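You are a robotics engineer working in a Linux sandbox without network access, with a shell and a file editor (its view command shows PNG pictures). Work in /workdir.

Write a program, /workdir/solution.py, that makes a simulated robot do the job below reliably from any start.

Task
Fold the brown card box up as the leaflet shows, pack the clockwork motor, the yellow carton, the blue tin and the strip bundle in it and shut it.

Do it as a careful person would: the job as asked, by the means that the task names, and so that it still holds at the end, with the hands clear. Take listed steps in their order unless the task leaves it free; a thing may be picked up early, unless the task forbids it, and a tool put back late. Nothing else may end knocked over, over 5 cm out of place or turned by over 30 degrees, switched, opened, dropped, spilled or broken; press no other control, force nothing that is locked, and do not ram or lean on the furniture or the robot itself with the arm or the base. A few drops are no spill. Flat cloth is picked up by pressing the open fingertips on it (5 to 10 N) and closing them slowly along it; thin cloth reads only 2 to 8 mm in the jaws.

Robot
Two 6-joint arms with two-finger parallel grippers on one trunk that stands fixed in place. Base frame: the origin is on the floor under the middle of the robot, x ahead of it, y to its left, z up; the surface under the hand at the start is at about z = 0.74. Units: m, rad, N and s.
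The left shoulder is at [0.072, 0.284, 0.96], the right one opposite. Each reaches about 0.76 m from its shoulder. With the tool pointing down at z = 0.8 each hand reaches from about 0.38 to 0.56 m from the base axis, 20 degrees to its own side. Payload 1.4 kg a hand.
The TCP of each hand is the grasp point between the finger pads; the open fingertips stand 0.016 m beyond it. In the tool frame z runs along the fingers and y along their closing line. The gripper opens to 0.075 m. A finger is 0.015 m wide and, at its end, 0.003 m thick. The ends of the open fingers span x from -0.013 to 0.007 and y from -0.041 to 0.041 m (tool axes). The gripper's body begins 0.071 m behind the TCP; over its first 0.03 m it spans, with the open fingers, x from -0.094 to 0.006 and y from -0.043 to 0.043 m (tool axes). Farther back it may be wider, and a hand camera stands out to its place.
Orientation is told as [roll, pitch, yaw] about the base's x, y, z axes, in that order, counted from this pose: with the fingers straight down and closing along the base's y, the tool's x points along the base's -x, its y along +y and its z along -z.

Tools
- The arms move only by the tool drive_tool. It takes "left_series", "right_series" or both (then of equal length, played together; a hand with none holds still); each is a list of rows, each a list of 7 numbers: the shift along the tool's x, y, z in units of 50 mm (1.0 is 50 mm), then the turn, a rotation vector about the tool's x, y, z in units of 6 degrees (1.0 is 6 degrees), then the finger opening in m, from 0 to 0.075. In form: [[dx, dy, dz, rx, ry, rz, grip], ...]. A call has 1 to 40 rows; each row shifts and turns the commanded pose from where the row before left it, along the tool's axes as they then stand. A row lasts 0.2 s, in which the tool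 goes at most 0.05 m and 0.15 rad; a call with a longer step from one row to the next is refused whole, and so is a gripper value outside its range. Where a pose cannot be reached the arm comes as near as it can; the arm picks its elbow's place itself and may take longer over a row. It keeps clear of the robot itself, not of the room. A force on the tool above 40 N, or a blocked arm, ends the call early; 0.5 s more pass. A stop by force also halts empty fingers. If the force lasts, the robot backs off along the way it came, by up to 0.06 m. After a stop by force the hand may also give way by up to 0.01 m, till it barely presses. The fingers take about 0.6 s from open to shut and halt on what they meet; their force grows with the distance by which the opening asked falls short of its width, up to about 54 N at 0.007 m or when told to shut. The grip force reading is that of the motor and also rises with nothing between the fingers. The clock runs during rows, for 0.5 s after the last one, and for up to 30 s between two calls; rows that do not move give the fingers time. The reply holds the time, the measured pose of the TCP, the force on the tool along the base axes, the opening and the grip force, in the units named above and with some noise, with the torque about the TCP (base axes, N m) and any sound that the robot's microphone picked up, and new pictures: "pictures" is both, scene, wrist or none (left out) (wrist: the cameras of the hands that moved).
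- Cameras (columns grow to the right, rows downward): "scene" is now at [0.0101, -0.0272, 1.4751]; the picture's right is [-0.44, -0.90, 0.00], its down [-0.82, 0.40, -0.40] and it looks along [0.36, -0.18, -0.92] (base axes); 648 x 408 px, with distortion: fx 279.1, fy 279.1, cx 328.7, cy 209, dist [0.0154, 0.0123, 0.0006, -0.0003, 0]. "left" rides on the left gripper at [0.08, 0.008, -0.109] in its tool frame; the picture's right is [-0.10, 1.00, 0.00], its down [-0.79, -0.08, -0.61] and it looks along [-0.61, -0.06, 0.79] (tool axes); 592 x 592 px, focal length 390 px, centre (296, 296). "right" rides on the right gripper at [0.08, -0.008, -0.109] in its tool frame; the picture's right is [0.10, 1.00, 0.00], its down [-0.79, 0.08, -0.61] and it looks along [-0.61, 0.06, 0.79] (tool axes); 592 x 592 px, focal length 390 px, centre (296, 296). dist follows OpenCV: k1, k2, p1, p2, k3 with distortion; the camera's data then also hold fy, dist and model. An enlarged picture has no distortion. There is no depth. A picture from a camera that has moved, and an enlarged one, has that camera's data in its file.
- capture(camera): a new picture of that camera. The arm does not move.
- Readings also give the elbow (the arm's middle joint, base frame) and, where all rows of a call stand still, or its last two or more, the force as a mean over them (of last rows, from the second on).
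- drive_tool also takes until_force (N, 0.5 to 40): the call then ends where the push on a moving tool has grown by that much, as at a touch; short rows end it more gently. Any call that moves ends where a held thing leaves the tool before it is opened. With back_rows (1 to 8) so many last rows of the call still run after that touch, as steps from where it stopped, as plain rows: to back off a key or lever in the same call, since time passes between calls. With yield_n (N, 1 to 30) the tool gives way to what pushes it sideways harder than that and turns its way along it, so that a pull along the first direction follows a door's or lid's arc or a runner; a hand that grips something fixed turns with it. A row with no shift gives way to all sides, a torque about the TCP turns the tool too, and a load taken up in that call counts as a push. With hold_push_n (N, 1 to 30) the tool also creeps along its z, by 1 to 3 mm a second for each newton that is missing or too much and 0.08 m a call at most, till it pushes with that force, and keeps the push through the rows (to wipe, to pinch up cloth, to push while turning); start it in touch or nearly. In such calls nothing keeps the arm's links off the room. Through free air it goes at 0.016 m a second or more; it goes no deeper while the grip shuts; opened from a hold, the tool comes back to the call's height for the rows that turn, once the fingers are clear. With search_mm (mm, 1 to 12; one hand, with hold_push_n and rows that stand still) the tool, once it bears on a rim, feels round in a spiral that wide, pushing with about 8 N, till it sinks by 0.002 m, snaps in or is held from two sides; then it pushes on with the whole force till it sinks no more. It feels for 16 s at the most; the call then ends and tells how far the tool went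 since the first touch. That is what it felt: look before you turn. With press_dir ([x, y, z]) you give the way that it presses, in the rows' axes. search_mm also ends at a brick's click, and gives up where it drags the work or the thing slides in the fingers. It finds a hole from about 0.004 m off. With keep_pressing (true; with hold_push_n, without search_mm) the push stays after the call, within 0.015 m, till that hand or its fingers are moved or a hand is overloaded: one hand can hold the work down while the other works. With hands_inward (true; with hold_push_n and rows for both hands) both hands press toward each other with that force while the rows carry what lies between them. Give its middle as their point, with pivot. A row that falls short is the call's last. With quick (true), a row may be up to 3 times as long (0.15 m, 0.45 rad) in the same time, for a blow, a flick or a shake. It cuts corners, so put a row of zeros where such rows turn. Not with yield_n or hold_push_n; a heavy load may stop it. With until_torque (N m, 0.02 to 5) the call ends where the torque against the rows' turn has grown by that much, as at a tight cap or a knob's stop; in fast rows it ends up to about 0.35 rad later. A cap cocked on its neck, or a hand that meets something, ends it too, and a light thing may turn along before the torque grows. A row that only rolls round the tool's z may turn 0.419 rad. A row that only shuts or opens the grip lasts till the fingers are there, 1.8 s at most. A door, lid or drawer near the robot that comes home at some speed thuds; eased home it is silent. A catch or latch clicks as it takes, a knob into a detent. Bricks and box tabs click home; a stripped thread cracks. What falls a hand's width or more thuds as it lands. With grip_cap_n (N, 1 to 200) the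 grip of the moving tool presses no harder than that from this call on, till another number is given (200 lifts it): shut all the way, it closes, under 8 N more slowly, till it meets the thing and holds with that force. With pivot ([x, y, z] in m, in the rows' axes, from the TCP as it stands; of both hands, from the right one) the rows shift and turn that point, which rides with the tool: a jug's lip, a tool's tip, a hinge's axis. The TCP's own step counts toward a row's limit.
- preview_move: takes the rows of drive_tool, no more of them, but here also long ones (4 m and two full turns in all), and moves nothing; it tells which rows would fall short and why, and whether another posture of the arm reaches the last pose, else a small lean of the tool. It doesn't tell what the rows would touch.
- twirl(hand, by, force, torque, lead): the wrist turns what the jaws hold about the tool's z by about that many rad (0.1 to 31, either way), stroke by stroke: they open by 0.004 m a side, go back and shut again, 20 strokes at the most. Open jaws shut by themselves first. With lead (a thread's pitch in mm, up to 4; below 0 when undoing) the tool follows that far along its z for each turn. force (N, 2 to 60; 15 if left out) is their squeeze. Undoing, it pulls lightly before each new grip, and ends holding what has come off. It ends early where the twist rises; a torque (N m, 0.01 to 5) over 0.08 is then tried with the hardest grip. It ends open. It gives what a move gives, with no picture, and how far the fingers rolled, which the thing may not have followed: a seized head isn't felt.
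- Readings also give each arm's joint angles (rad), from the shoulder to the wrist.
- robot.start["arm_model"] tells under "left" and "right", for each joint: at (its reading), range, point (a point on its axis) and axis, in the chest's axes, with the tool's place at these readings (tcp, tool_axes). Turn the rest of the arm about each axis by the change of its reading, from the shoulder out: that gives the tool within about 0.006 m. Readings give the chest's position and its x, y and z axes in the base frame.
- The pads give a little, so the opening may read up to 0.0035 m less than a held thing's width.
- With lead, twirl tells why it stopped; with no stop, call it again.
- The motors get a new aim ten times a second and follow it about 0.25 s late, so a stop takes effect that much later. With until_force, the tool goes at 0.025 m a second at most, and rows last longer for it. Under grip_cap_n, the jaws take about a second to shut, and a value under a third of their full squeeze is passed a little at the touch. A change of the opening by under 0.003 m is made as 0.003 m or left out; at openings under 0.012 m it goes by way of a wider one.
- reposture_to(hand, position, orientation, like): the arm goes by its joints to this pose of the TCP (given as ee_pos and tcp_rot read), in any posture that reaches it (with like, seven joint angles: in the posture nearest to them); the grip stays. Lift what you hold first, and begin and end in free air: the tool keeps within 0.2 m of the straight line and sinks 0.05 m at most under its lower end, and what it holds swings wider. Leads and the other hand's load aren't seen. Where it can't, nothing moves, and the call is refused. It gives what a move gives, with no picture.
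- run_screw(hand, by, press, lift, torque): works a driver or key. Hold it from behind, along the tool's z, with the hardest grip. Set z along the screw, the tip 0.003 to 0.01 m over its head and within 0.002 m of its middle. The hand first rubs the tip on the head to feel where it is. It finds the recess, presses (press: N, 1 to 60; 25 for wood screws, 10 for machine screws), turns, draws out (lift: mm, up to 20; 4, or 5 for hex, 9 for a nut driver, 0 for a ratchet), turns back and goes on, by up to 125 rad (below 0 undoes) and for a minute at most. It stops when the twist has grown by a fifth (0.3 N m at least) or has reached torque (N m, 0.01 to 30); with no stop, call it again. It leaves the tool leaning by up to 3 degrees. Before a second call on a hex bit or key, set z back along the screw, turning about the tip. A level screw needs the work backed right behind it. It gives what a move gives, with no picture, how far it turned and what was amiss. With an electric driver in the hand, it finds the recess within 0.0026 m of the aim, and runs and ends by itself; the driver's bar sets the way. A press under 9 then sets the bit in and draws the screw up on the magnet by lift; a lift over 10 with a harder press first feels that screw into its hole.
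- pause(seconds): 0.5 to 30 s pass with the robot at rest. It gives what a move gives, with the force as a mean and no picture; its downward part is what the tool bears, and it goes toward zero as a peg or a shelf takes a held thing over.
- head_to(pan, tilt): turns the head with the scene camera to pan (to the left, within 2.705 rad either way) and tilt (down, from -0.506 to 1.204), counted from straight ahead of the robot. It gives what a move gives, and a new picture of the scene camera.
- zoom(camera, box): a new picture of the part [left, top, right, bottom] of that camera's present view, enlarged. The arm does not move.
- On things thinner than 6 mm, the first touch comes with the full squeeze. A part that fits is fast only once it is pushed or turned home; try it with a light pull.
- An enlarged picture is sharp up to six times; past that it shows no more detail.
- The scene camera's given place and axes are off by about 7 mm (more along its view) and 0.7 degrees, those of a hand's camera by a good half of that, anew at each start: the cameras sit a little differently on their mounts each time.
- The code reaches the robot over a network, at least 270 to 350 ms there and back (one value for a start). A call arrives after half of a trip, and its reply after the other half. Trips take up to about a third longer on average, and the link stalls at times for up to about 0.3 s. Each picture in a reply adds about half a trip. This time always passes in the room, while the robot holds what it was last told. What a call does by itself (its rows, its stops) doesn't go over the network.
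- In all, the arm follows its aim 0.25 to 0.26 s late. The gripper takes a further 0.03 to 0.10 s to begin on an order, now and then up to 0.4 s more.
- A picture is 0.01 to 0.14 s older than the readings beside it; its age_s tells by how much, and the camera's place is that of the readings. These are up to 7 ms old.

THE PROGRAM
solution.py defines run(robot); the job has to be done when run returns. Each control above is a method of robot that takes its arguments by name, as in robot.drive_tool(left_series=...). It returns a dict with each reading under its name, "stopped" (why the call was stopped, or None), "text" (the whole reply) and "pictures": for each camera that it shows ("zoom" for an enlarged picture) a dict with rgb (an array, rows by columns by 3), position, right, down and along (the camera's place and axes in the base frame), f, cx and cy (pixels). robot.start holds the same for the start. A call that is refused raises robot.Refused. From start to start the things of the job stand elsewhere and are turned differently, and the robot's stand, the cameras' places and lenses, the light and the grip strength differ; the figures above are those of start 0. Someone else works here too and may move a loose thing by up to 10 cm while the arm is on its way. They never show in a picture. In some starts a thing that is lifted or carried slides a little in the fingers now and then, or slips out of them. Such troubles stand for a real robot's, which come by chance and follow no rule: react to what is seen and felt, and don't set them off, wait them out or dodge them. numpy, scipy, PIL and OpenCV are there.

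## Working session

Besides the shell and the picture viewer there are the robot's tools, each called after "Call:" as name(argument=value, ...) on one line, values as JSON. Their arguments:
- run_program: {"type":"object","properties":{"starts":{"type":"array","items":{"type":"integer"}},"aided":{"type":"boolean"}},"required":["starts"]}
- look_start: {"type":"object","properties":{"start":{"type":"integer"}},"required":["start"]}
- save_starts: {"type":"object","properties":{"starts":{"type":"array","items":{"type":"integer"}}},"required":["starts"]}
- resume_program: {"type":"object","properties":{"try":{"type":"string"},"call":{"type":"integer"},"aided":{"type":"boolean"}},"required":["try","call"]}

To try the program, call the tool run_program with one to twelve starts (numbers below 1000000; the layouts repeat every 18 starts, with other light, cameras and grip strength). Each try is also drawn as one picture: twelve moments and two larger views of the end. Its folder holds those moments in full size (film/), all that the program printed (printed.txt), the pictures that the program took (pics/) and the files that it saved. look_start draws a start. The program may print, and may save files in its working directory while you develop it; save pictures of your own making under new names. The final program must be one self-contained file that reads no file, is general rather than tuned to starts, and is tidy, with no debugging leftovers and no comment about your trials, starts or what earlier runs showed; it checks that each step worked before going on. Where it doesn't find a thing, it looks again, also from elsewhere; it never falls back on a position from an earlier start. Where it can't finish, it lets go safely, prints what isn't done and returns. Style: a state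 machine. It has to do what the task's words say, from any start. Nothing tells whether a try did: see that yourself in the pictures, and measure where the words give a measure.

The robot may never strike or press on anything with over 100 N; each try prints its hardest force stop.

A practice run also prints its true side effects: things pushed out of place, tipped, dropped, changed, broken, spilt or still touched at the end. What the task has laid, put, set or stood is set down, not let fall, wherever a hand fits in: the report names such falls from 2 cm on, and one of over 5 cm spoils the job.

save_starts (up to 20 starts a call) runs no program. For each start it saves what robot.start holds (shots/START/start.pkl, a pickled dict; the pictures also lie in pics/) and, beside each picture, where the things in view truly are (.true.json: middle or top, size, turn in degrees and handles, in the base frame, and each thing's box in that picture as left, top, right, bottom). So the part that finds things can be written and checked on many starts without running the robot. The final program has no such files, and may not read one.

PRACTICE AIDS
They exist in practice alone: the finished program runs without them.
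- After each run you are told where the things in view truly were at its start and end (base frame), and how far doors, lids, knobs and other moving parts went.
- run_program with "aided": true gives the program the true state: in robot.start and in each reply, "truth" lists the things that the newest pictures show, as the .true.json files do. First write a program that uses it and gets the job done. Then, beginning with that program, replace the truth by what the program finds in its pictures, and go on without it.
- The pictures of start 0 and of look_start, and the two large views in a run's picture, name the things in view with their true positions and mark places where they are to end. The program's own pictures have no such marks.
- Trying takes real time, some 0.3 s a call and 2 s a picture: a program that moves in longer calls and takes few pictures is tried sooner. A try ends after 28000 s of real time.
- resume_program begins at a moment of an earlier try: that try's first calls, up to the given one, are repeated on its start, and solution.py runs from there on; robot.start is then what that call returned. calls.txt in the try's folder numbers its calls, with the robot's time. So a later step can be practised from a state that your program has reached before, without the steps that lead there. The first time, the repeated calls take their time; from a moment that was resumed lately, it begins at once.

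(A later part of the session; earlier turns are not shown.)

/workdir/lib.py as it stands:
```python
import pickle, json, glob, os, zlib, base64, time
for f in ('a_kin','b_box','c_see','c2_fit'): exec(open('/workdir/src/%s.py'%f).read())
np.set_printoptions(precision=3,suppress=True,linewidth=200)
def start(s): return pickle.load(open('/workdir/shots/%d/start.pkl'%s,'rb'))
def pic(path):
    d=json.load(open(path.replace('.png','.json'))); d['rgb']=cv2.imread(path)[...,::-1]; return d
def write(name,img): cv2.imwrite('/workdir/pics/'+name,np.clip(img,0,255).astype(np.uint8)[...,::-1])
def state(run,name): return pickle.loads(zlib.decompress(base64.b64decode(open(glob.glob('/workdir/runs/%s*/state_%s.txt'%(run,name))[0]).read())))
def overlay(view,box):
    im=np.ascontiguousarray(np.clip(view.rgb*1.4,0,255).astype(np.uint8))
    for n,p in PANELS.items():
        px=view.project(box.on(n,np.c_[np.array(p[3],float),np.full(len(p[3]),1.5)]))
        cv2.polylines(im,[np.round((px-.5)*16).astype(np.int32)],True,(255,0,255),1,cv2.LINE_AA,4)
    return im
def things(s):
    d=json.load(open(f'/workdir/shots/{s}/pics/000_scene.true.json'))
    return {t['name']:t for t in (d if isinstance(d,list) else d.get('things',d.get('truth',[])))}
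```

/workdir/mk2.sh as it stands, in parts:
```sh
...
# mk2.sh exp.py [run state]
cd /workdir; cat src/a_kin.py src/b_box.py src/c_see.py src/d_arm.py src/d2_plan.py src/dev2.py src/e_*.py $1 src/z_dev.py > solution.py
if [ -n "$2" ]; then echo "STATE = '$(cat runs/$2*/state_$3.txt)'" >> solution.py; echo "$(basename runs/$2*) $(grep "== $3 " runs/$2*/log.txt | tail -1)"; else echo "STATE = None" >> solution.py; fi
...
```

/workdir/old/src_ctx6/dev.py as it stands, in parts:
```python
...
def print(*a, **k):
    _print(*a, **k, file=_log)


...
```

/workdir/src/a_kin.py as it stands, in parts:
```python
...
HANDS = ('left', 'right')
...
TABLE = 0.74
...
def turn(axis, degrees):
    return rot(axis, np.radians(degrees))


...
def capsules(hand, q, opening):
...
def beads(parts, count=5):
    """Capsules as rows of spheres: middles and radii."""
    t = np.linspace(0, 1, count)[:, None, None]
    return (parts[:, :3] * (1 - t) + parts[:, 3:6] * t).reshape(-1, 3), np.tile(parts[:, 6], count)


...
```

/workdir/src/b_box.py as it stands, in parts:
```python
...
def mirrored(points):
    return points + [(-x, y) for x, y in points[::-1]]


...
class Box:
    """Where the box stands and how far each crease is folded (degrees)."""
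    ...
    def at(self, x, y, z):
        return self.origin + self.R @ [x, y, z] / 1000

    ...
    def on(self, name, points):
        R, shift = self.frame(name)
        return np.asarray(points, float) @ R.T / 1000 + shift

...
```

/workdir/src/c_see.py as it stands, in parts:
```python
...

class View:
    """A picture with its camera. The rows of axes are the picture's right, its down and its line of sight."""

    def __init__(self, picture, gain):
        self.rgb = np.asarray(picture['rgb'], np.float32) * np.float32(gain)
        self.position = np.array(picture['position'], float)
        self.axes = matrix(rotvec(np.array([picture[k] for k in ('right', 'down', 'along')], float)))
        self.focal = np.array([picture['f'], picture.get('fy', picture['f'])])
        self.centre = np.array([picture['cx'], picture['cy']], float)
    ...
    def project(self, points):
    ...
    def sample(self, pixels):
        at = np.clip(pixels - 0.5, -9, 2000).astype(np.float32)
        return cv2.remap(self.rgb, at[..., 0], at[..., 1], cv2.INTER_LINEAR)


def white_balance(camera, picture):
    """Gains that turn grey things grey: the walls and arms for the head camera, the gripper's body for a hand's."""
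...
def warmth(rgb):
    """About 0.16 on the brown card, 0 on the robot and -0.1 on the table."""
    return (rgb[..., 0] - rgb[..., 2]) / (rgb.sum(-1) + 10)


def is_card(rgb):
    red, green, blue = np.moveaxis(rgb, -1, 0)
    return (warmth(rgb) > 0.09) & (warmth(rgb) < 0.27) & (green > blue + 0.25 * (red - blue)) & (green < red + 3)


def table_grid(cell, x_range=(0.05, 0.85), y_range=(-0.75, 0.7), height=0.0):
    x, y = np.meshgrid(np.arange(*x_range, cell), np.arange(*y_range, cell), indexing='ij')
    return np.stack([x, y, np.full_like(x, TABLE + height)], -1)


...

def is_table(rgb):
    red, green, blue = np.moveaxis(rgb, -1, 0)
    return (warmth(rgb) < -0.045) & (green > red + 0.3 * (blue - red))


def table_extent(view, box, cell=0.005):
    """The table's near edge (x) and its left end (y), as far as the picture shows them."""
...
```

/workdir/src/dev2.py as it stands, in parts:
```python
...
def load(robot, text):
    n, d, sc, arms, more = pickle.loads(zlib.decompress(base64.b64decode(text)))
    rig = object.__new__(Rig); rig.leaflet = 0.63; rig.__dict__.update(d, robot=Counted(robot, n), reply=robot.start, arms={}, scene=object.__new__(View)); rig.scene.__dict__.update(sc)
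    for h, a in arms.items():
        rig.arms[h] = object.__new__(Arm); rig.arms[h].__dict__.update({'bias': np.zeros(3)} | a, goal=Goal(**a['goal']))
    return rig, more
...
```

View /workdir/pics/a.png

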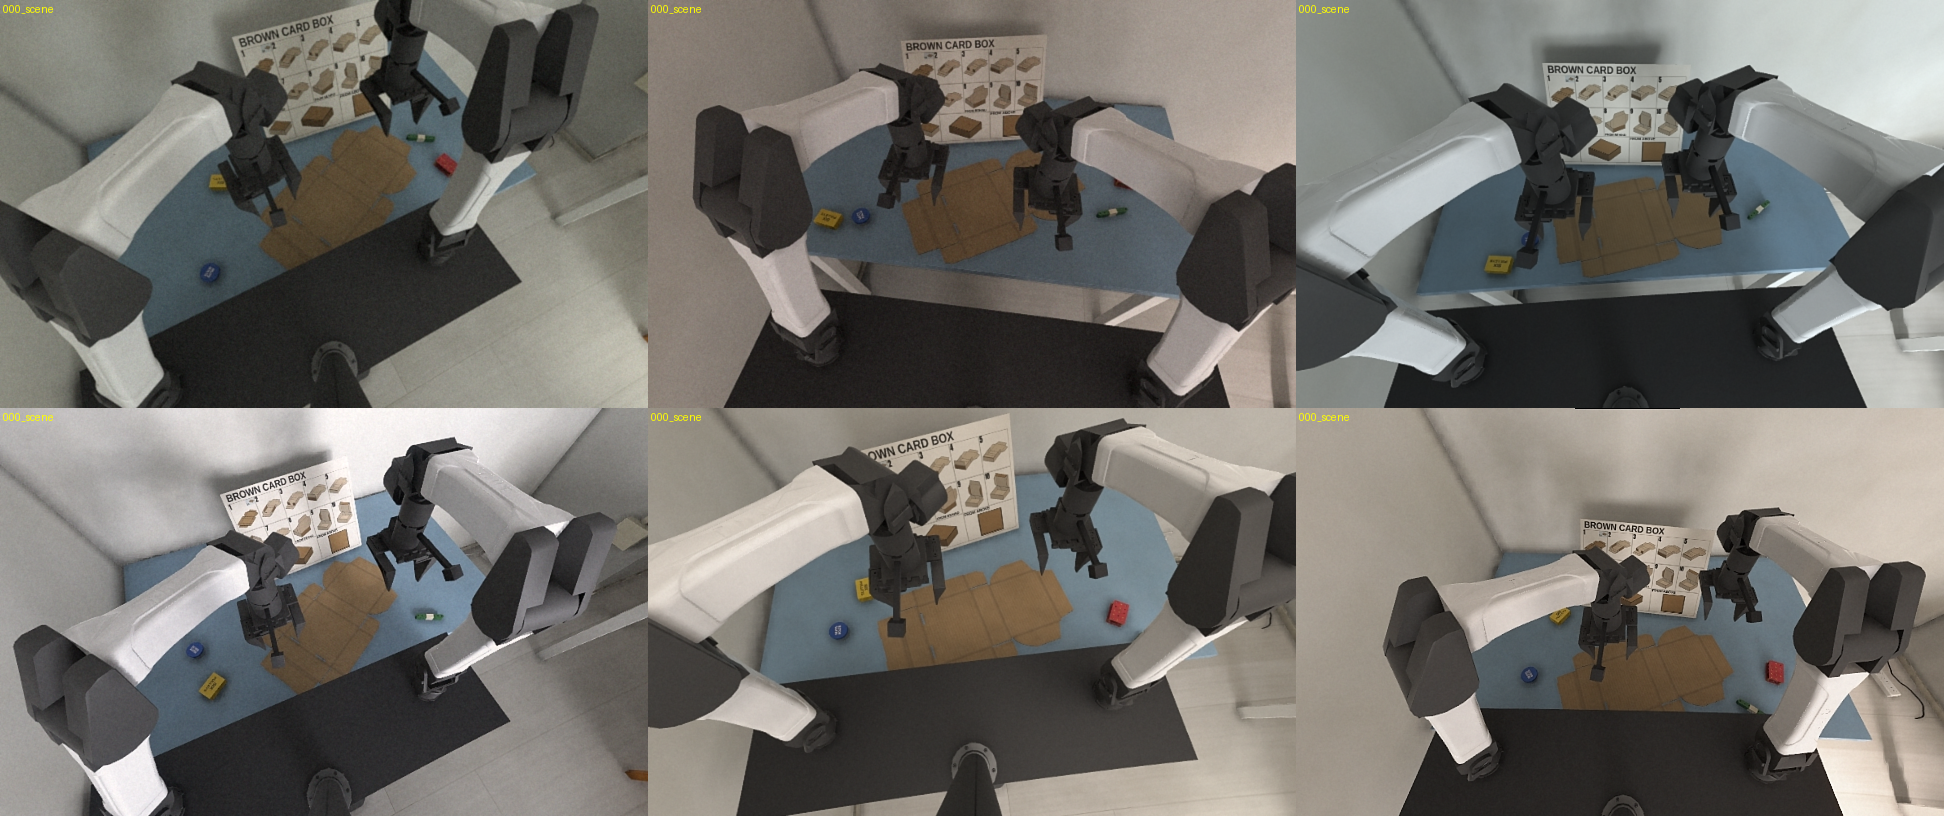

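```bash
cd /workdir && diff <(sed -n '/^def main/,/^def run/p' runs/034*/solution.py) old/s1.py; for r in 048 049 050 051 063; do echo "#### $r"; awk '/^def (roll_front|fold_flap)/{f=0} {a[NR]=$0} END{}' /dev/null; python3 - <<EOF
import glob,re
s=open(glob.glob('runs/$r*/solution.py')[0]).read()
old=''.join(open(f).read() for f in glob.glob('src/*.py'))+open('old/s7.py').read()
for blk in re.split(r'\n(?=def |class )',s):
    if blk.startswith('def ') and blk.strip() not in old and not any(blk.startswith('def '+k) for k in ('run','true_box','show','truth','load','snap','_checked','GG','save','log')): print(blk.strip()[:2200])
EOF
done; cut -c1-170 runs/034*/log.txt | head -30
```

```text
25,26d24
< 
< def run(robot):
#### 048
def body_clearance(parts):
    middles, radii = beads(parts[2:])
    return (np.hypot(np.maximum(middles[:, 0] - 0.165, 0), np.maximum(middles[:, 2] - 0.878, 0)) - radii).min()


# ---------------------------------------------------------------- box model
# Box axes (mm): origin on the table under the middle of the base, y toward the lid, z up.

CARD = 3.0
def table_extent(view, box, cell=0.005):
    """The table's near edge (x) and its left end (y), as far as the picture shows them."""
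    grid = table_grid(cell, y_range=(-0.9, 0.9))
    blue = cv2.morphologyEx(is_table(view.sample(view.project(grid))).astype(np.uint8), cv2.MORPH_OPEN, np.ones((5, 5), np.uint8))
    labels, _ = ndimage.label(blue)
    seen = grid[(np.bincount(labels.ravel()) > 300)[labels] & (labels > 0)]
    return np.percentile(seen[:, 0], 0.5), max(np.percentile(seen[:, 1], 99.9), box.origin[1] + 0.35)


# ---------------------------------------------------------------- arms

OPEN = 0.075
APEX = np.array([0.006, 0.0, -0.002])
def shot(rig, hand, view, box):
    """One picture's evidence for calibrate, or None if the blank's outline is not found in it."""
    if hand is None:
        found, play = locate_camera(view, box, (20, 8, 4, 3), np.repeat([0.01, 0.015], 3)), 1e-8 * np.eye(6)
        q = sag = None
    else:
        found = locate_camera(view, box, (45, 25, 12, 6, 3, 3), np.repeat([0.012, 0.06], 3))
        q, sag = rig.arms[hand].q, rig.arms[hand].sag
        _, _, places, axes = fk(hand, q)
        lever = np.vstack([np.cross(axes, view.position - places).T, axes.T])
        play = lever @ lever.T * 0.0025 ** 2 + 1e-7 * np.eye(6)
    if found is None:
        return None
    spread = np.linalg.inv(found[1] + np.eye(6)) + play
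    return hand, view, q, sag, found[0], np.linalg.cholesky(np.linalg.inv(spread)).T


# ---------------------------------------------------------------- choosing poses
def attitude(box, hand, lean=25, pitch=0, yaw=90):
    """Tool axes: the hand leans to its own side, pitches away from the robot, and has its camera toward the robot at yaw 0."""
    return box.tool(-SIDE[hand] * yaw, SIDE[hand] * lean, pitch)


import pickle, time
_log = open('log.txt', 'w', buffering=1)
np.set_printoptions(precision=1, suppress=True, linewidth=200)
def main(robot):
    rig, more = load(robot, STATE); snap(rig, Box(*rig.pose))
    for step in (fold_ears, true_sides, start_front, raise_front, roll_front):
        step(rig, now(rig)); snap(rig, now(rig)); save(rig, step.__name__)
#### 049
def body_clearance(parts):
    middles, radii = beads(parts[2:])
    return (np.hypot(np.maximum(middles[:, 0] - 0.165, 0), np.maximum(middles[:, 2] - 0.878, 0)) - radii).min()


# ---------------------------------------------------------------- box model
# Box axes (mm): origin on the table under the middle of the base, y toward the lid, z up.

CARD = 3.0
def table_extent(view, box, cell=0.005):
    """The table's near edge (x) and its left end (y), as far as the picture shows them."""
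    grid = table_grid(cell, y_range=(-0.9, 0.9))
    blue = cv2.morphologyEx(is_table(view.sample(view.project(grid))).astype(np.uint8), cv2.MORPH_OPEN, np.ones((5, 5), np.uint8))
    labels, _ = ndimage.label(blue)
    seen = grid[(np.bincount(labels.ravel()) > 300)[labels] & (labels > 0)]
    return np.percentile(seen[:, 0], 0.5), max(np.percentile(seen[:, 1], 99.9), box.origin[1] + 0.35)


# ---------------------------------------------------------------- arms

OPEN = 0.075
APEX = np.array([0.006, 0.0, -0.002])
def shot(rig, hand, view, box):
    """One picture's evidence for calibrate, or None if the blank's outline is not found in it."""
    if hand is None:
        found, play = locate_camera(view, box, (20, 8, 4, 3), np.repeat([0.01, 0.015], 3)), 1e-8 * np.eye(6)
        q = sag = None
    else:
        found = locate_camera(view, box, (45, 25, 12, 6, 3, 3), np.repeat([0.012, 0.06], 3))
        q, sag = rig.arms[hand].q, rig.arms[hand].sag
        _, _, places, axes = fk(hand, q)
        lever = np.vstack([np.cross(axes, view.position - places).T, axes.T])
        play = lever @ lever.T * 0.0025 ** 2 + 1e-7 * np.eye(6)
    if found is None:
        return None
    spread = np.linalg.inv(found[1] + np.eye(6)) + play
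    return hand, view, q, sag, found[0], np.linalg.cholesky(np.linalg.inv(spread)).T


# ---------------------------------------------------------------- choosing poses
def attitude(box, hand, lean=25, pitch=0, yaw=90):
    """Tool axes: the hand leans to its own side, pitches away from the robot, and has its camera toward the robot at yaw 0."""
    return box.tool(-SIDE[hand] * yaw, SIDE[hand] * lean, pitch)


import pickle, time
_log = open('log.txt', 'w', buffering=1)
np.set_printoptions(precision=1, suppress=True, linewidth=200)
def main(robot):
    rig, more = load(robot, STATE); B = Box(*rig.pose); snap(rig, B)
    P = lambda y, z, lean, g, F=(0, 0, 0): front_goal(B, y, z, lean, g, F, Y)
    for g in (0.04, 0.025, 0.015, 0.0):
        rig.move({'left': [P(-78 + g * 500, 20, 0, g, (0, 0, -3))]}, pace=0.012, rest=2); show(rig, B)
    log(rig.reply['left_grasp_force'])
    rig.move({'left': [P(-63, 26, 0, 0.03), P(-63, 100, 0, 0.03), P(-160, 130, 20, 0.03)]}, pace=0.02); show(rig, B)
    snap(rig, B); show(rig, B); now(rig); save(rig, 'locked')
#### 050
def body_clearance(parts):
    middles, radii = beads(parts[2:])
    return (np.hypot(np.maximum(middles[:, 0] - 0.165, 0), np.maximum(middles[:, 2] - 0.878, 0)) - radii).min()


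# ---------------------------------------------------------------- box model
# Box axes (mm): origin on the table under the middle of the base, y toward the lid, z up.

CARD = 3.0
def table_extent(view, box, cell=0.005):
    """The table's near edge (x) and its left end (y), as far as the picture shows them."""
    grid = table_grid(cell, y_range=(-0.9, 0.9))
    blue = cv2.morphologyEx(is_table(view.sample(view.project(grid))).astype(np.uint8), cv2.MORPH_OPEN, np.ones((5, 5), np.uint8))
    labels, _ = ndimage.label(blue)
    seen = grid[(np.bincount(labels.ravel()) > 300)[labels] & (labels > 0)]
    return np.percentile(seen[:, 0], 0.5), max(np.percentile(seen[:, 1], 99.9), box.origin[1] + 0.35)


# ---------------------------------------------------------------- arms

OPEN = 0.075
APEX = np.array([0.006, 0.0, -0.002])
def shot(rig, hand, view, box):
    """One picture's evidence for calibrate, or None if the blank's outline is not found in it."""
    if hand is None:
        found, play = locate_camera(view, box, (20, 8, 4, 3), np.repeat([0.01, 0.015], 3)), 1e-8 * np.eye(6)
        q = sag = None
    else:
        found = locate_camera(view, box, (45, 25, 12, 6, 3, 3), np.repeat([0.012, 0.06], 3))
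        q, sag = rig.arms[hand].q, rig.arms[hand].sag
        _, _, places, axes = fk(hand, q)
        lever = np.vstack([np.cross(axes, view.position - places).T, axes.T])
        play = lever @ lever.T * 0.0025 ** 2 + 1e-7 * np.eye(6)
    if found is None:
        return None
    spread = np.linalg.inv(found[1] + np.eye(6)) + play
    return hand, view, q, sag, found[0], np.linalg.cholesky(np.linalg.inv(spread)).T


# ---------------------------------------------------------------- choosing poses
def attitude(box, hand, lean=25, pitch=0, yaw=90):
    """Tool axes: the hand leans to its own side, pitches away from the robot, and has its camera toward the robot at yaw 0."""
    return box.tool(-SIDE[hand] * yaw, SIDE[hand] * lean, pitch)


import pickle, time
_log = open('log.txt', 'w', buffering=1)
np.set_printoptions(precision=1, suppress=True, linewidth=200)
def main(robot):
    rig, more = load(robot, STATE); B = Box(*rig.pose); snap(rig, B)
    P = lambda y, z, lean, g, F=(0, 0, 0): front_goal(B, y, z, lean, g, F, Y)
    def go(*G, **k):
        rig.move({'left': list(G)}, **dict(pace=0.012, rest=2) | k); show(rig, B, ['left'], tag='%.0f' % rig.reply['left_grasp_force'])
    go(P(-56, 16, 0, 0.04, (0, 0, -3)))
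    go(P(-62, 10, 0, 0.028, (0, 0, -1)))
    go(P(-66, 6, 0, 0.021, (0, 0, 0)))
    go(P(-70, 4, 0, 0.015, (0, 0, 0)))
    go(P(-76, 4, 0, 0.0, (0, 0, 0)))
    snap(rig, B, ['left'])
    go(P(-76, 4, 0, 0.0, (0, 0, 6)))
    go(P(-76, 4, 0, 0.0, (0, -6, 0)))
    go(P(-76, 4, 0, 0.0, (0, 6, 0)))
    go(P(-76, 4, 0, 0.0, (0, 0, -10)))
    rig.move({'left': [P(-63, 26, 0, 0.03), P(-63, 100, 0, 0.03), P(-160, 130, 20, 0.03)]}, pace=0.02); show(rig, B)
    snap(rig, B); now(rig); save(rig, 'locked')
#### 051
def body_clearance(parts):
    middles, radii = beads(parts[2:])
    return (np.hypot(np.maximum(middles[:, 0] - 0.165, 0), np.maximum(middles[:, 2] - 0.878, 0)) - radii).min()


# ---------------------------------------------------------------- box model
# Box axes (mm): origin on the table under the middle of the base, y toward the lid, z up.

CARD = 3.0
def table_extent(view, box, cell=0.005):
    """The table's near edge (x) and its left end (y), as far as the picture shows them."""
    grid = table_grid(cell, y_range=(-0.9, 0.9))
    blue = cv2.morphologyEx(is_table(view.sample(view.project(grid))).astype(np.uint8), cv2.MORPH_OPEN, np.ones((5, 5), np.uint8))
    labels, _ = ndimage.label(blue)
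    seen = grid[(np.bincount(labels.ravel()) > 300)[labels] & (labels > 0)]
    return np.percentile(seen[:, 0], 0.5), max(np.percentile(seen[:, 1], 99.9), box.origin[1] + 0.35)


# ---------------------------------------------------------------- arms

OPEN = 0.075
APEX = np.array([0.006, 0.0, -0.002])
def shot(rig, hand, view, box):
    """One picture's evidence for calibrate, or None if the blank's outline is not found in it."""
    if hand is None:
        found, play = locate_camera(view, box, (20, 8, 4, 3), np.repeat([0.01, 0.015], 3)), 1e-8 * np.eye(6)
        q = sag = None
    else:
        found = locate_camera(view, box, (45, 25, 12, 6, 3, 3), np.repeat([0.012, 0.06], 3))
        q, sag = rig.arms[hand].q, rig.arms[hand].sag
        _, _, places, axes = fk(hand, q)
        lever = np.vstack([np.cross(axes, view.position - places).T, axes.T])
        play = lever @ lever.T * 0.0025 ** 2 + 1e-7 * np.eye(6)
    if found is None:
        return None
    spread = np.linalg.inv(found[1] + np.eye(6)) + play
    return hand, view, q, sag, found[0], np.linalg.cholesky(np.linalg.inv(spread)).T


# ---------------------------------------------------------------- choosing poses
def attitude(box, hand, lean=25, pitch=0, yaw=90):
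    """Tool axes: the hand leans to its own side, pitches away from the robot, and has its camera toward the robot at yaw 0."""
    return box.tool(-SIDE[hand] * yaw, SIDE[hand] * lean, pitch)


import pickle, time
_log = open('log.txt', 'w', buffering=1)
np.set_printoptions(precision=1, suppress=True, linewidth=200)
def main(robot):
    rig, more = load(robot, STATE); B = Box(*rig.pose); snap(rig, B)
    P = lambda z, F: finger(B, 'left', (0, -76, z), 0, 0, 90, force=(0, 0, -F))
    def go(*G, **k):
        rig.move({'left': list(G)}, **dict(pace=0.012, rest=2) | k); show(rig, B, ['left'])
    go(P(110, 0), P(70, 0), pace=0.03)
    for F in (4, 10, 18, 28): go(P(58, F))
    log(rig.reply['text'], list(rig.reply))
    go(P(60, 0), P(90, 0))
    snap(rig, B, ['left']); now(rig); save(rig, 'locked')
    log([t for t in rig.robot.truth if 'inner' in t['name'] or 'inside' in t['name'] or t['name'] == 'brown card box'])
#### 063
def body_clearance(parts):
    middles, radii = beads(parts[2:])
    return (np.hypot(np.maximum(middles[:, 0] - 0.165, 0), np.maximum(middles[:, 2] - 0.878, 0)) - radii).min()


# ---------------------------------------------------------------- box model
# Box axes (mm): origin on the table under the middle of the base, y toward the lid, z up.

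CARD = 3.0
def table_extent(view, box, cell=0.005):
    """The table's near edge (x) and its left end (y), as far as the picture shows them."""
    grid = table_grid(cell, y_range=(-0.9, 0.9))
    blue = cv2.morphologyEx(is_table(view.sample(view.project(grid))).astype(np.uint8), cv2.MORPH_OPEN, np.ones((5, 5), np.uint8))
    labels, _ = ndimage.label(blue)
    seen = grid[(np.bincount(labels.ravel()) > 300)[labels] & (labels > 0)]
    return np.percentile(seen[:, 0], 0.5), max(np.percentile(seen[:, 1], 99.9), box.origin[1] + 0.35)


# ---------------------------------------------------------------- arms

OPEN = 0.075
APEX = np.array([0.006, 0.0, -0.002])
def shot(rig, hand, view, box):
    """One picture's evidence for calibrate, or None if the blank's outline is not found in it."""
    if hand is None:
        found, play = locate_camera(view, box, (20, 8, 4, 3), np.repeat([0.01, 0.015], 3)), 1e-8 * np.eye(6)
        q = sag = None
    else:
        found = locate_camera(view, box, (45, 25, 12, 6, 3, 3), np.repeat([0.012, 0.06], 3))
        q, sag = rig.arms[hand].q, rig.arms[hand].sag
        _, _, places, axes = fk(hand, q)
        lever = np.vstack([np.cross(axes, view.position - places).T, axes.T])
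        play = lever @ lever.T * 0.0025 ** 2 + 1e-7 * np.eye(6)
    if found is None:
        return None
    spread = np.linalg.inv(found[1] + np.eye(6)) + play
    return hand, view, q, sag, found[0], np.linalg.cholesky(np.linalg.inv(spread)).T


# ---------------------------------------------------------------- choosing poses
def attitude(box, hand, lean=25, pitch=0, yaw=90):
    """Tool axes: the hand leans to its own side, pitches away from the robot, and has its camera toward the robot at yaw 0."""
    return box.tool(-SIDE[hand] * yaw, SIDE[hand] * lean, pitch)


import pickle, time
_log = open('log.txt', 'w', buffering=1)
np.set_printoptions(precision=1, suppress=True, linewidth=200)
def close_lid(rig, B):
    P = lambda y, z, lean=50: finger(B, 'right', (0, y, z), lean, 12, 0)
    rig.move({'right': [P(335, 120), P(320, 8)]})
    rig.move({'right': [P(275, 8), lid_push(B, 20, 10, 115, 50)] + [lid_push(B, *k) for k in ((40, 10, 110, 50), (62, 10, 90, 50), (80, 10, 70, 45, 1), (90, 12, 60, 40, 1.5), (90, 30, 70, 38, 1.5))]}, pace=0.02); peek(rig, B, 0, 0, 70, 110); show(rig, B)
    save(rig, 'up')
    for k in ((48, 35), (62, 27)):
        rig.move({'right': [astride(B, *k)]}, pace=0.015, rest=1); peek(rig, B, 0, 0, 70, 110); show(rig, B)
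    save(rig, 'ajar')
    L = lambda y, z, f=0, lean=45: finger(B, 'left', (0, y, z), lean, 12, 0, 0.0, (0, f, 0))
    rig.move({'left': [top_press(B, force=0), L(-105, 68), L(-108, 104), L(-90, 103)]}, pace=0.02); show(rig, B)
    for k in ((-76, 95, 1.5), (-66, 88, 2.5)):
        rig.move({'left': [L(*k)], 'right': [astride(B, 62, 27, back=k[2] * 0.6)]}, pace=0.01, rest=1); peek(rig, B, 0, -20, 70, 100); show(rig, B)
    for lid, k in ((70, (-68, 76, 2.5)), (78, (-73, 68, 2.5))):
        rig.move({'left': [L(*k)], 'right': [astride(B, lid, 27, f=2.5, back=1.5)]}, pace=0.01, rest=1); peek(rig, B, 0, -20, 70, 100); show(rig, B)
    rig.move({'left': [L(-90, 80), L(-170, 130, 0, 20)], 'right': [astride(B, 80, 27, f=3), astride(B, 90, 27, f=6)]}, pace=0.015, rest=20); peek(rig, B, 0, 0, 50, 110); show(rig, B)
    rig.move({'right': [astride(B, 90, 27, f=0), above(astride(B, 90, 30), 0.1), finger(B, 'right', (0, 300, 200), 20, 12, 0)]}); peek(rig, B, 0, 0, 50, 110); show(rig, B, ['right'])
    rig.robot.pause(seconds=20); peek(rig, B, 0, 0, 50, 110); show(rig, B, ['right'])
def main(robot):
    rig, more = load(robot, STATE); snapb(rig, Box(*rig.pose))
    for step in (hold_top, close_lid):
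        step(rig, now(rig)); now(rig); save(rig, step.__name__)
   touch left 2.1 2.1 [ 1.4 -1.  -4.3]
   touch right 3.2 3.2 [  3.3   4.6 -13.7]
81 l[-120 7 8]e[-0 2 3]F[3 -0 -16] r[127 19 4]e[2 4 1]F[-7 -1 -4]o39.6 | -1 -0 -0
83 l[-120 7 8]e[-0 2 3]F[3 -0 -16] r[126 21 37]e[2 5 -5]F[-8 0 2]o39.6 | -2 -0 -0/8 FS8 NS3 BW2
85 l[-121 6 8]e[-1 2 3]F[3 -0 -16] r[112 23 88]e[2 7 -6]F[-10 0 -1]o39.6 | -7 -0 -0/19 FS19 NS8 BW5
86 l[-121 6 8]e[-1 2 3]F[3 -0 -16] r[45 26 151]e[-32 11 -0]F[-4 -0 -2]o38.7 | -1 1 -0/3 FS3
87 l[-121 6 8]e[-1 2 3]F[3 -0 -16] r[9 27 171]e[-48 12 -3]F[0 0 0]o38.7 | -1 1 -0/3 FS3
88 l[-121 6 8]e[-1 2 3]F[3 -0 -16] r[-4 31 179]e[-40 16 -14]F[0 -0 0]o38.7 | -1 1 -0/3 FS3
91 l[-121 6 8]e[-1 2 3]F[3 -0 -16] r[86 15 95]e[-27 -1 8]F[-0 -0 -0]o38.7 | -1 1 -0/3 FS3
93 l[-120 6 8]e[-1 1 3]F[0 -0 -16] r[130 17 39]e[-2 1 0]F[0 0 0]o60.3 | -1 1 -0/3 FS3
== set call 38
97 l[-121 5 8]e[-1 1 3]F[0 -0 -16] r[115 17 8]e[0 2 0]F[-5 -0 -1]o60.9 | -1 1 -0/2 FS2
98 l[-121 5 8]e[-2 1 3]F[0 -0 -16] r[113 17 41]e[-3 2 -2]F[-2 1 4]o60.6 | -2 1 -0/9 FS9 BW2
100 l[-121 5 8]e[-2 1 3]F[0 -0 -16] r[104 17 81]e[-8 1 4]F[0 1 3]o60.6 | -6 -0 -0/17 FS17 NS2 FW2 BW5
101 l[-121 5 8]e[-2 1 3]F[0 -0 -16] r[94 15 90]e[4 -1 -5]F[-2 0 2]o60.6 | -7 -0 -0/20 FS20 NS2 FW2 BW6
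102 l[-122 5 8]e[-2 1 3]F[0 -0 -16] r[71 15 130]e[1 -1 -2]F[0 1 2]o60.6 | -14 0 -0/31 FS30 NS4 FW2 BW9
104 l[-122 5 8]e[-2 1 3]F[0 -0 -16] r[46 15 155]e[3 -0 -7]F[1 1 3]o60.6 | -23 -0 -0/40 FS39 NS4 FW2 BW13
105 l[-121 5 9]e[-2 1 3]F[0 0 -16] r[9 15 181]e[6 0 -7]F[-2 0 2]o60.6 | -37 0 -0/52 FS51 NS4 BW20
107 l[-121 5 9]e[-2 1 4]F[0 0 -16] r[31 15 165]e[3 -1 -5]F[-2 1 2]o2.1 | -38 0 -0/53 FS52 NS4 BW20
== up call 48
```

```bash
cd /workdir && mkdir -p prog && cp -r src old/src_ctx7 && cp src/a_kin.py prog/1_kin.py && cp src/b_box.py prog/2_box.py && python3 - <<'EOF'
s=open('src/c_see.py').read()
s=s[:s.index('def is_table')]
s=s.replace('''def table_grid(cell''','''def is_table(rgb):
    red, green, blue = np.moveaxis(rgb, -1, 0)
    return (warmth(rgb) < -0.045) & (green > red + 0.3 * (blue - red))


def table_grid(cell''')
s+='''def table_extent(view, cell=0.002):
    """The table's near edge (x) and its left end (y). An edge that the robot's own plate hides counts as lying under it."""
    grid = table_grid(cell, y_range=(-0.9, 0.9))
    blue = cv2.morphologyEx(is_table(view.sample(view.project(grid))).astype(np.uint8), cv2.MORPH_OPEN, np.ones((7, 7), np.uint8))
    labels, _ = ndimage.label(blue)
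    seen = (np.bincount(labels.ravel()) > 1500)[labels] & (labels > 0)
    middle = seen[:, np.abs(grid[0, :, 1] + 0.05) < 0.35]
    first = np.percentile(grid[middle.argmax(0)[middle.any(0)], 0, 0], 20)
    return (1.028 * first if first > 0.207 else 0.15), np.percentile(grid[seen][:, 1], 99.9)


def find_leaflet(view, hidden, cell=0.005):
    """The middle of the leaflet's foot and its yaw: table before it and on both flanks, paper beyond it."""
    grid = table_grid(cell, (0.3, 1.0), (-0.8, 0.7))
    pixels = view.project(grid)
    rgb = view.sample(pixels)
    covered = cv2.remap(hidden.astype(np.uint8), *np.moveaxis(pixels, -1, 0).astype(np.float32), cv2.INTER_NEAREST) > 0
    evidence = np.where(is_table(rgb), 1, np.where(is_card(rgb) | covered, 0, -1)).astype(np.float32)
    offsets = np.stack(np.meshgrid(np.arange(-16, 17), np.arange(-52, 53), indexing='ij'), -1) * cell
    best = (-np.inf, None)
    for yaw in np.arange(-12, 12.1, 1.5):
        beyond, along = np.moveaxis(offsets @ turn(Z, yaw)[:2, :2], -1, 0)
        flank = (np.abs(along) > LEAFLET + 0.015) & (np.abs(along) < LEAFLET + 0.06) & (beyond > 0)
        pattern = (np.abs(beyond) < 0.022) * (3.0 * flank - np.clip(beyond / cell, -1, 1) * (np.abs(along) < LEAFLET))
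        score = cv2.matchTemplate(evidence, pattern.astype(np.float32), cv2.TM_CCORR)
        i, j = np.unravel_index(score.argmax(), score.shape)
        if score[i, j] > best[0]:
            best = (score[i, j], Box(*grid[i + 16, j + 52, :2], yaw))
    return best[1]


# ---------------------------------------------------------------- the things to pack

SIZES = {'clockwork motor': (64, 42, 22), 'yellow carton': (62, 42, 22), 'blue tin': (47, 47, 22), 'strip bundle': (89, 13, 17)}


def colour_of(name, rgb):
    red, green, blue = np.moveaxis(rgb / (rgb.sum(-1, keepdims=True) + 10), -1, 0)
    return {'clockwork motor': (red > 0.42) & (green < 0.275),
            'yellow carton': (blue < 0.175) & (green > 0.33),
            'blue tin': (blue > 0.415) & (red < 0.235) & (green < 0.31),
            'strip bundle': (green > red + 0.07) & (green > blue + 0.05)}[name]


def corners_of(name):
    """A thing's corners round the middle of its foot (mm)."""
    length, width, height = SIZES[name]
    if length == width:
        rim = [(length / 2 * np.cos(a), length / 2 * np.sin(a)) for a in np.arange(16) * np.pi / 8]
    else:
        rim = mirrored([(length / 2, -width / 2), (length / 2, width / 2)])
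    return np.array([(x, y, z) for x, y in rim for z in (0, height)])


def silhouette(view, points, corner, shape):
    mask = np.zeros(shape, np.uint8)
    pixels = np.clip(np.round((view.project(points) - corner - 0.5) * 16), -1e5, 1e5).astype(np.int32)
    return cv2.fillConvexPoly(mask, cv2.convexHull(pixels), 1, shift=4)


def spot_thing(view, name, plausible):
    """The largest patch of a thing's colour that lies at a plausible place: that place, and the patch's pixels."""
    scale = view.focal[0] / (view.position[2] - TABLE) / 1000
    mask = colour_of(name, cv2.GaussianBlur(view.rgb, (0, 0), 0.6 + 0.4 * scale)).astype(np.uint8)
    mask = cv2.morphologyEx(mask, cv2.MORPH_OPEN, np.ones((2 + int(1.5 * scale),) * 2, np.uint8))
    labels, count = ndimage.label(cv2.dilate(mask, np.ones((int(36 * scale) + 1,) * 2, np.uint8)))
    labels *= mask
    areas = np.bincount(labels.ravel(), minlength=count + 1)[1:]
    for label in np.argsort(-areas)[:5]:
        pixels = np.argwhere(labels == label + 1)[:, ::-1]
        ray = view.ray(pixels.mean(0) + 0.5)
        distance = (TABLE + SIZES[name][2] / 1500 - view.position[2]) / min(ray[2], -0.05)
        place = view.position + distance * ray
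        if areas[label] * (1000 * distance / view.focal[0]) ** 2 > 0.1 * np.prod(SIZES[name][:2]) and plausible(place):
            return place, pixels
    return None


def measure_thing(view, name, plausible):
    """A thing's pose and the share of its outline that is in view, or None."""
    found = spot_thing(view, name, plausible)
    if found is None:
        return None
    place, pixels = found
    margin = int(0.05 * view.focal[0] / np.linalg.norm(place - view.position)) + 4
    low, high = np.maximum(pixels.min(0) - margin, 0), pixels.max(0) + margin
    rgb = view.rgb[low[1]:high[1], low[0]:high[0]]
    patch = cv2.fillConvexPoly(np.zeros(rgb.shape[:2], np.uint8), cv2.convexHull((pixels - low).astype(np.int32)), 1)
    fill = np.where(patch, 1.0, -1.0 * (is_table(rgb) | is_card(rgb)))
    corners = corners_of(name)

    def cover(pose):
        return silhouette(view, Box(*pose).on('base', corners), low, patch.shape)

    def score(pose):
        return float((cover(pose) * fill).sum())

    pose = max((np.r_[place[:2], yaw] for yaw in range(0, 180, 12)), key=score)
    for step in (6, 3, 1.5, 0.7):
        ways = np.diag([0.001, 0.001, 1.0]) * step
        while (better := max([pose, *(pose + ways), *(pose - ways)], key=score)) is not pose:
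            pose = better
    whole = cv2.contourArea(cv2.convexHull(view.project(Box(*pose).on('base', corners)).astype(np.float32)))
    return Box(*pose), float((cover(pose) * patch).sum()) / whole


'''
s=s.replace('''class View:''','''LEAFLET = 0.185


class View:''',1).replace('pictures\n\n\nLEAFLET','pictures\n\nLEAFLET')
open('prog/3_see.py','w').write(s)
EOF
cp src/c2_fit.py prog/4_fit.py
sed -i "s#for f in ('a_kin','b_box','c_see','c2_fit'): exec(open('/workdir/src/%s.py'%f).read())#for f in sorted(glob.glob('/workdir/prog/[1-8]_*.py')): exec(open(f).read())#" lib.py
cat > t2.py <<'EOF'
exec(open('lib.py').read())
for s in range(18):
    st=start(s); out=[]
    for cam in ('scene','left','right'):
        v=View(st['pictures'][cam],white_balance(cam,st['pictures'][cam]))
        d=json.load(open(f'/workdir/shots/{s}/pics/000_{cam}.true.json')); T={t['name']:t for t in (d if isinstance(d,list) else d.get('things',d.get('truth',[])))}
        if cam=='scene':
            hid=np.zeros(v.rgb.shape[:2],np.uint8)
            for h in HANDS:
                q=np.delete(st[h+'_joint angles'],2)
                for m,r in zip(*beads(capsules(h,q,.075),9)):
                    cv2.circle(hid,tuple(int(k) for k in v.project(m)),int((r+.015)*v.focal[0]/np.linalg.norm(m-v.position)),1,-1)
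            L=find_leaflet(v,hid>0); out.append('edge %.3f wall %.2f leaf %.3f %.2f %.0f'%(*table_extent(v),*L.pose))
        for n in SIZES:
            f=measure_thing(v,n,lambda p:p[0]<L.pose[0]+.02 or abs(p[1]-L.pose[1])>.2)
            t=T.get(n) or things(s).get(n)
            if f is None:
                if n in T: out.append('%s:%s MISS'%(cam[0],n.split()[1][:3]))
            elif t is None: out.append('%s:%s?? %.2f %.2f %.1f'%(cam[0],n.split()[1][:3],*f[0].pose[:2],f[1]))
            else: out.append('%s:%s %.0f,%.0f,%.0f %.2f'%(cam[0],n.split()[1][:3],*((f[0].pose[:2]-t['centre'][:2])*1000),0 if 'tin' in n else (f[0].pose[2]-t['yaw']+90)%180-90,f[1]))
    print(s,' | '.join(out))
EOF
time python3 t2.py
```

```text
0 edge 0.150 wall 0.38 leaf 0.550 -0.32 -4 | s:mot -5,-12,4 0.80 | s:car -10,-16,-2 0.42 | s:tin -7,-13,0 0.92 | s:bun -6,-17,2 0.73 | l:mot MISS | l:car -8,-4,80 0.54 | l:tin 11,21,0 0.33 | l:bun MISS | r:mot 8,6,-1 0.69 | r:car MISS | r:tin MISS | r:bun 9,3,-4 0.90
1 edge 0.286 wall 0.59 leaf 0.715 0.18 2 | s:mot MISS | s:car -5,-8,0 0.77 | s:tin -1,-4,0 0.81 | s:bun -6,15,2 0.73 | l:mot MISS | l:car MISS | l:tin 5,12,0 0.79 | l:bun MISS | r:mot -24,-21,-4 0.46 | r:car MISS | r:tin MISS | r:bun -14,-21,-4 0.70
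2 edge 0.286 wall 0.42 leaf 0.730 -0.29 -2 | s:mot -15,4,76 0.51 | s:car MISS | s:tin 10,-3,0 0.40 | s:bun -11,12,-4 0.56 | l:mot MISS | l:car -13,-29,-59 0.30 | l:tin -17,-42,0 0.26 | l:bun MISS | r:mot MISS | r:car MISS | r:tin MISS | r:bun MISS
3 edge 0.280 wall 0.48 leaf 0.675 -0.21 8 | s:mot -7,-2,1 0.84 | s:car MISS | s:tin -1,-3,0 0.90 | s:bun -3,-2,3 0.64 | l:mot MISS | l:car MISS | l:tin 14,2,0 0.88 | l:bun MISS | r:mot MISS | r:car -43,-26,-14 0.29 | r:tin MISS | r:bun -7,-3,5 0.56
4 edge 0.337 wall 0.62 leaf 0.740 0.08 12 | s:mot 0,-8,2 0.86 | s:car 3,-5,2 0.54 | s:tin MISS | s:bun -12,-3,-6 0.47 | l:mot MISS | l:car -13,1,-1 0.93 | l:tin -15,5,0 0.78 | l:bun 17,3,-14 0.35 | r:mot -1,-5,0 0.94 | r:car MISS | r:tin MISS | r:bun MISS
5 edge 0.234 wall 0.53 leaf 0.630 0.02 -4 | s:car -8,-5,-2 0.79 | s:tin 1,-3,0 0.50 | s:bun 0,5,1 0.76 | l:car -21,19,2 0.76 | l:tin -11,24,0 0.89 | l:bun MISS | r:car MISS | r:tin MISS | r:bun -12,8,2 0.33
6 edge 0.150 wall 0.43 leaf 0.620 -0.29 10 | s:mot MISS | s:car -14,1,2 0.72 | s:tin -5,1,0 0.88 | s:bun -1,0,1 0.78 | l:mot MISS | l:car 5,7,-76 0.42 | l:tin 1,17,0 0.52 | l:bun MISS | r:mot 29,-5,2 1.00 | r:car MISS | r:tin MISS | r:bun 14,-8,3 0.96
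7 edge 0.329 wall 0.54 leaf 0.760 -0.03 -12 | s:mot -10,17,5 0.80 | s:car 1,3,-7 0.64 | s:tin -1,10,0 0.85 | s:bun -9,15,-2 0.74 | l:mot MISS | l:car -8,16,17 0.78 | l:tin MISS | l:bun MISS | r:mot -4,-11,-4 0.56 | r:car 22,-25,-2 0.73 | r:tin MISS | r:bun 42,-22,-87 0.28
8 edge 0.150 wall 0.47 leaf 0.550 -0.14 -3 | s:mot 4,-0,5 0.89 | s:car -2,-8,1 0.82 | s:tin 5,-4,0 0.76 | s:bun 6,2,-2 0.94 | l:mot MISS | l:car 0,-21,1 0.90 | l:tin 8,-13,0 0.71 | l:bun MISS | r:mot 3,-6,20 0.12 | r:car MISS | r:tin MISS | r:bun 16,-13,32 0.21
9 edge 0.150 wall 0.48 leaf 0.595 -0.04 -4 | s:mot -19,2,-1 0.48 | s:car -15,2,-7 0.84 | s:tin -9,4,0 0.91 | s:bun -17,19,2 0.76 | l:mot MISS | l:car 6,-19,-1 0.91 | l:tin 5,-22,0 0.81 | l:bun MISS | r:mot -19,-4,-3 0.68 | r:car MISS | r:tin MISS | r:bun MISS
10 edge 0.238 wall 0.49 leaf 0.610 -0.12 0 | s:mot -12,0,88 0.36 | s:car MISS | s:tin 8,7,0 0.81 | s:bun -3,3,3 0.81 | l:mot MISS | l:car 2,-12,-1 0.27 | l:tin 2,-12,0 0.87 | l:bun MISS | r:mot -21,-14,-6 0.70 | r:car 51,-3,-2 0.35 | r:tin MISS | r:bun -6,-10,32 0.25
11 edge 0.290 wall 0.47 leaf 0.585 -0.36 -2 | s:mot 7,2,2 0.81 | s:car 4,-12,11 0.78 | s:bun 9,2,-3 0.66 | l:mot MISS | l:car -5,2,-1 0.90 | l:bun MISS | r:mot MISS | r:car MISS | r:bun -2,0,1 0.77
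12 edge 0.271 wall 0.47 leaf 0.705 -0.06 6 | s:mot MISS | s:car -16,-13,1 0.79 | s:tin MISS | s:bun -13,1,-4 0.66 | l:mot MISS | l:car 7,-13,1 0.89 | l:tin 13,-11,0 0.09 | l:bun MISS | r:mot MISS | r:car MISS | r:tin MISS | r:bun MISS
13 edge 0.150 wall 0.53 leaf 0.555 -0.02 12 | s:mot -5,2,2 0.85 | s:car -6,-4,2 0.60 | s:tin -4,4,0 0.87 | l:mot MISS | l:car -29,-6,2 0.81 | l:tin -16,11,0 0.48 | r:mot 7,2,1 0.24 | r:car MISS | r:tin MISS
14 edge 0.273 wall 0.44 leaf 0.710 -0.08 -8 | s:mot -26,7,86 0.51 | s:car MISS | s:tin -10,8,0 0.85 | s:bun -17,13,-4 0.75 | l:mot 43,14,-11 0.20 | l:car -10,8,7 0.84 | l:tin MISS | l:bun MISS | r:mot MISS | r:car -15,22,3 0.80 | r:tin MISS | r:bun MISS
15 edge 0.232 wall 0.64 leaf 0.630 0.12 -10 | s:mot -5,14,2 0.87 | s:car -6,6,-4 0.82 | s:tin -2,9,0 0.78 | s:bun -5,17,0 0.75 | l:mot MISS | l:car -6,1,2 0.90 | l:tin MISS | l:bun MISS | r:mot -1,28,0 0.82 | r:car MISS | r:tin MISS | r:bun -2,27,2 0.81
16 edge 0.150 wall 0.54 leaf 0.520 -0.04 -3 | s:mot 2,15,0 0.87 | s:car -7,6,2 0.64 | s:tin -9,7,0 0.87 | s:bun -2,10,-3 0.49 | l:mot MISS | l:car -13,14,84 0.40 | l:tin MISS | l:bun MISS | r:mot 7,8,-3 0.05 | r:car MISS | r:tin MISS | r:bun MISS
17 edge 0.150 wall 0.49 leaf 0.600 -0.11 8 | s:mot -6,9,5 0.68 | s:car -6,9,-7 0.79 | s:tin 1,9,0 0.85 | s:bun -7,8,2 0.69 | l:mot MISS | l:car 10,6,-4 0.67 | l:tin 13,-6,0 0.72 | l:bun MISS | r:mot -11,4,-0 0.94 | r:car MISS | r:tin MISS | r:bun 7,15,2 0.33
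real	0m5.015s
user	0m4.942s
sys	0m0.201s
```

```bash
cd /workdir && ls prog
cat > t3.py <<'EOF'
exec(open('lib.py').read())
ims=[]
for s in (0,4,7,11,13,17):
    st=start(s); v=View(st['pictures']['scene'],white_balance('scene',st['pictures']['scene']))
    hid=np.zeros(v.rgb.shape[:2],np.uint8)
    for h in HANDS:
        q=np.delete(st[h+'_joint angles'],2)
        for m,r in zip(*beads(capsules(h,q,.075),9)):
            cv2.circle(hid,tuple(int(k) for k in v.project(m)),int((r+.015)*v.focal[0]/np.linalg.norm(m-v.position)),1,-1)
    L=find_leaflet(v,hid>0); im=np.ascontiguousarray(np.clip(v.rgb*1.3,0,255).astype(np.uint8)); im[hid>0]//=2
    px=v.project(np.array([L.at(70,-185,280),L.at(0,-185,0),L.at(0,185,0),L.at(70,185,280)])); cv2.polylines(im,[px.astype(np.int32)],True,(255,0,255),1)
    e,w=table_extent(v); px=v.project(np.array([[e,-.6,TABLE],[e,w,TABLE],[.7,w,TABLE]])); cv2.polylines(im,[px.astype(np.int32)],False,(255,255,0),1)
    ims.append(im)
write('a.png',np.vstack([np.hstack(ims[:3]),np.hstack(ims[3:])]))
EOF
python3 t3.py
```

```text
1_kin.py
2_box.py
3_see.py
4_fit.py
```

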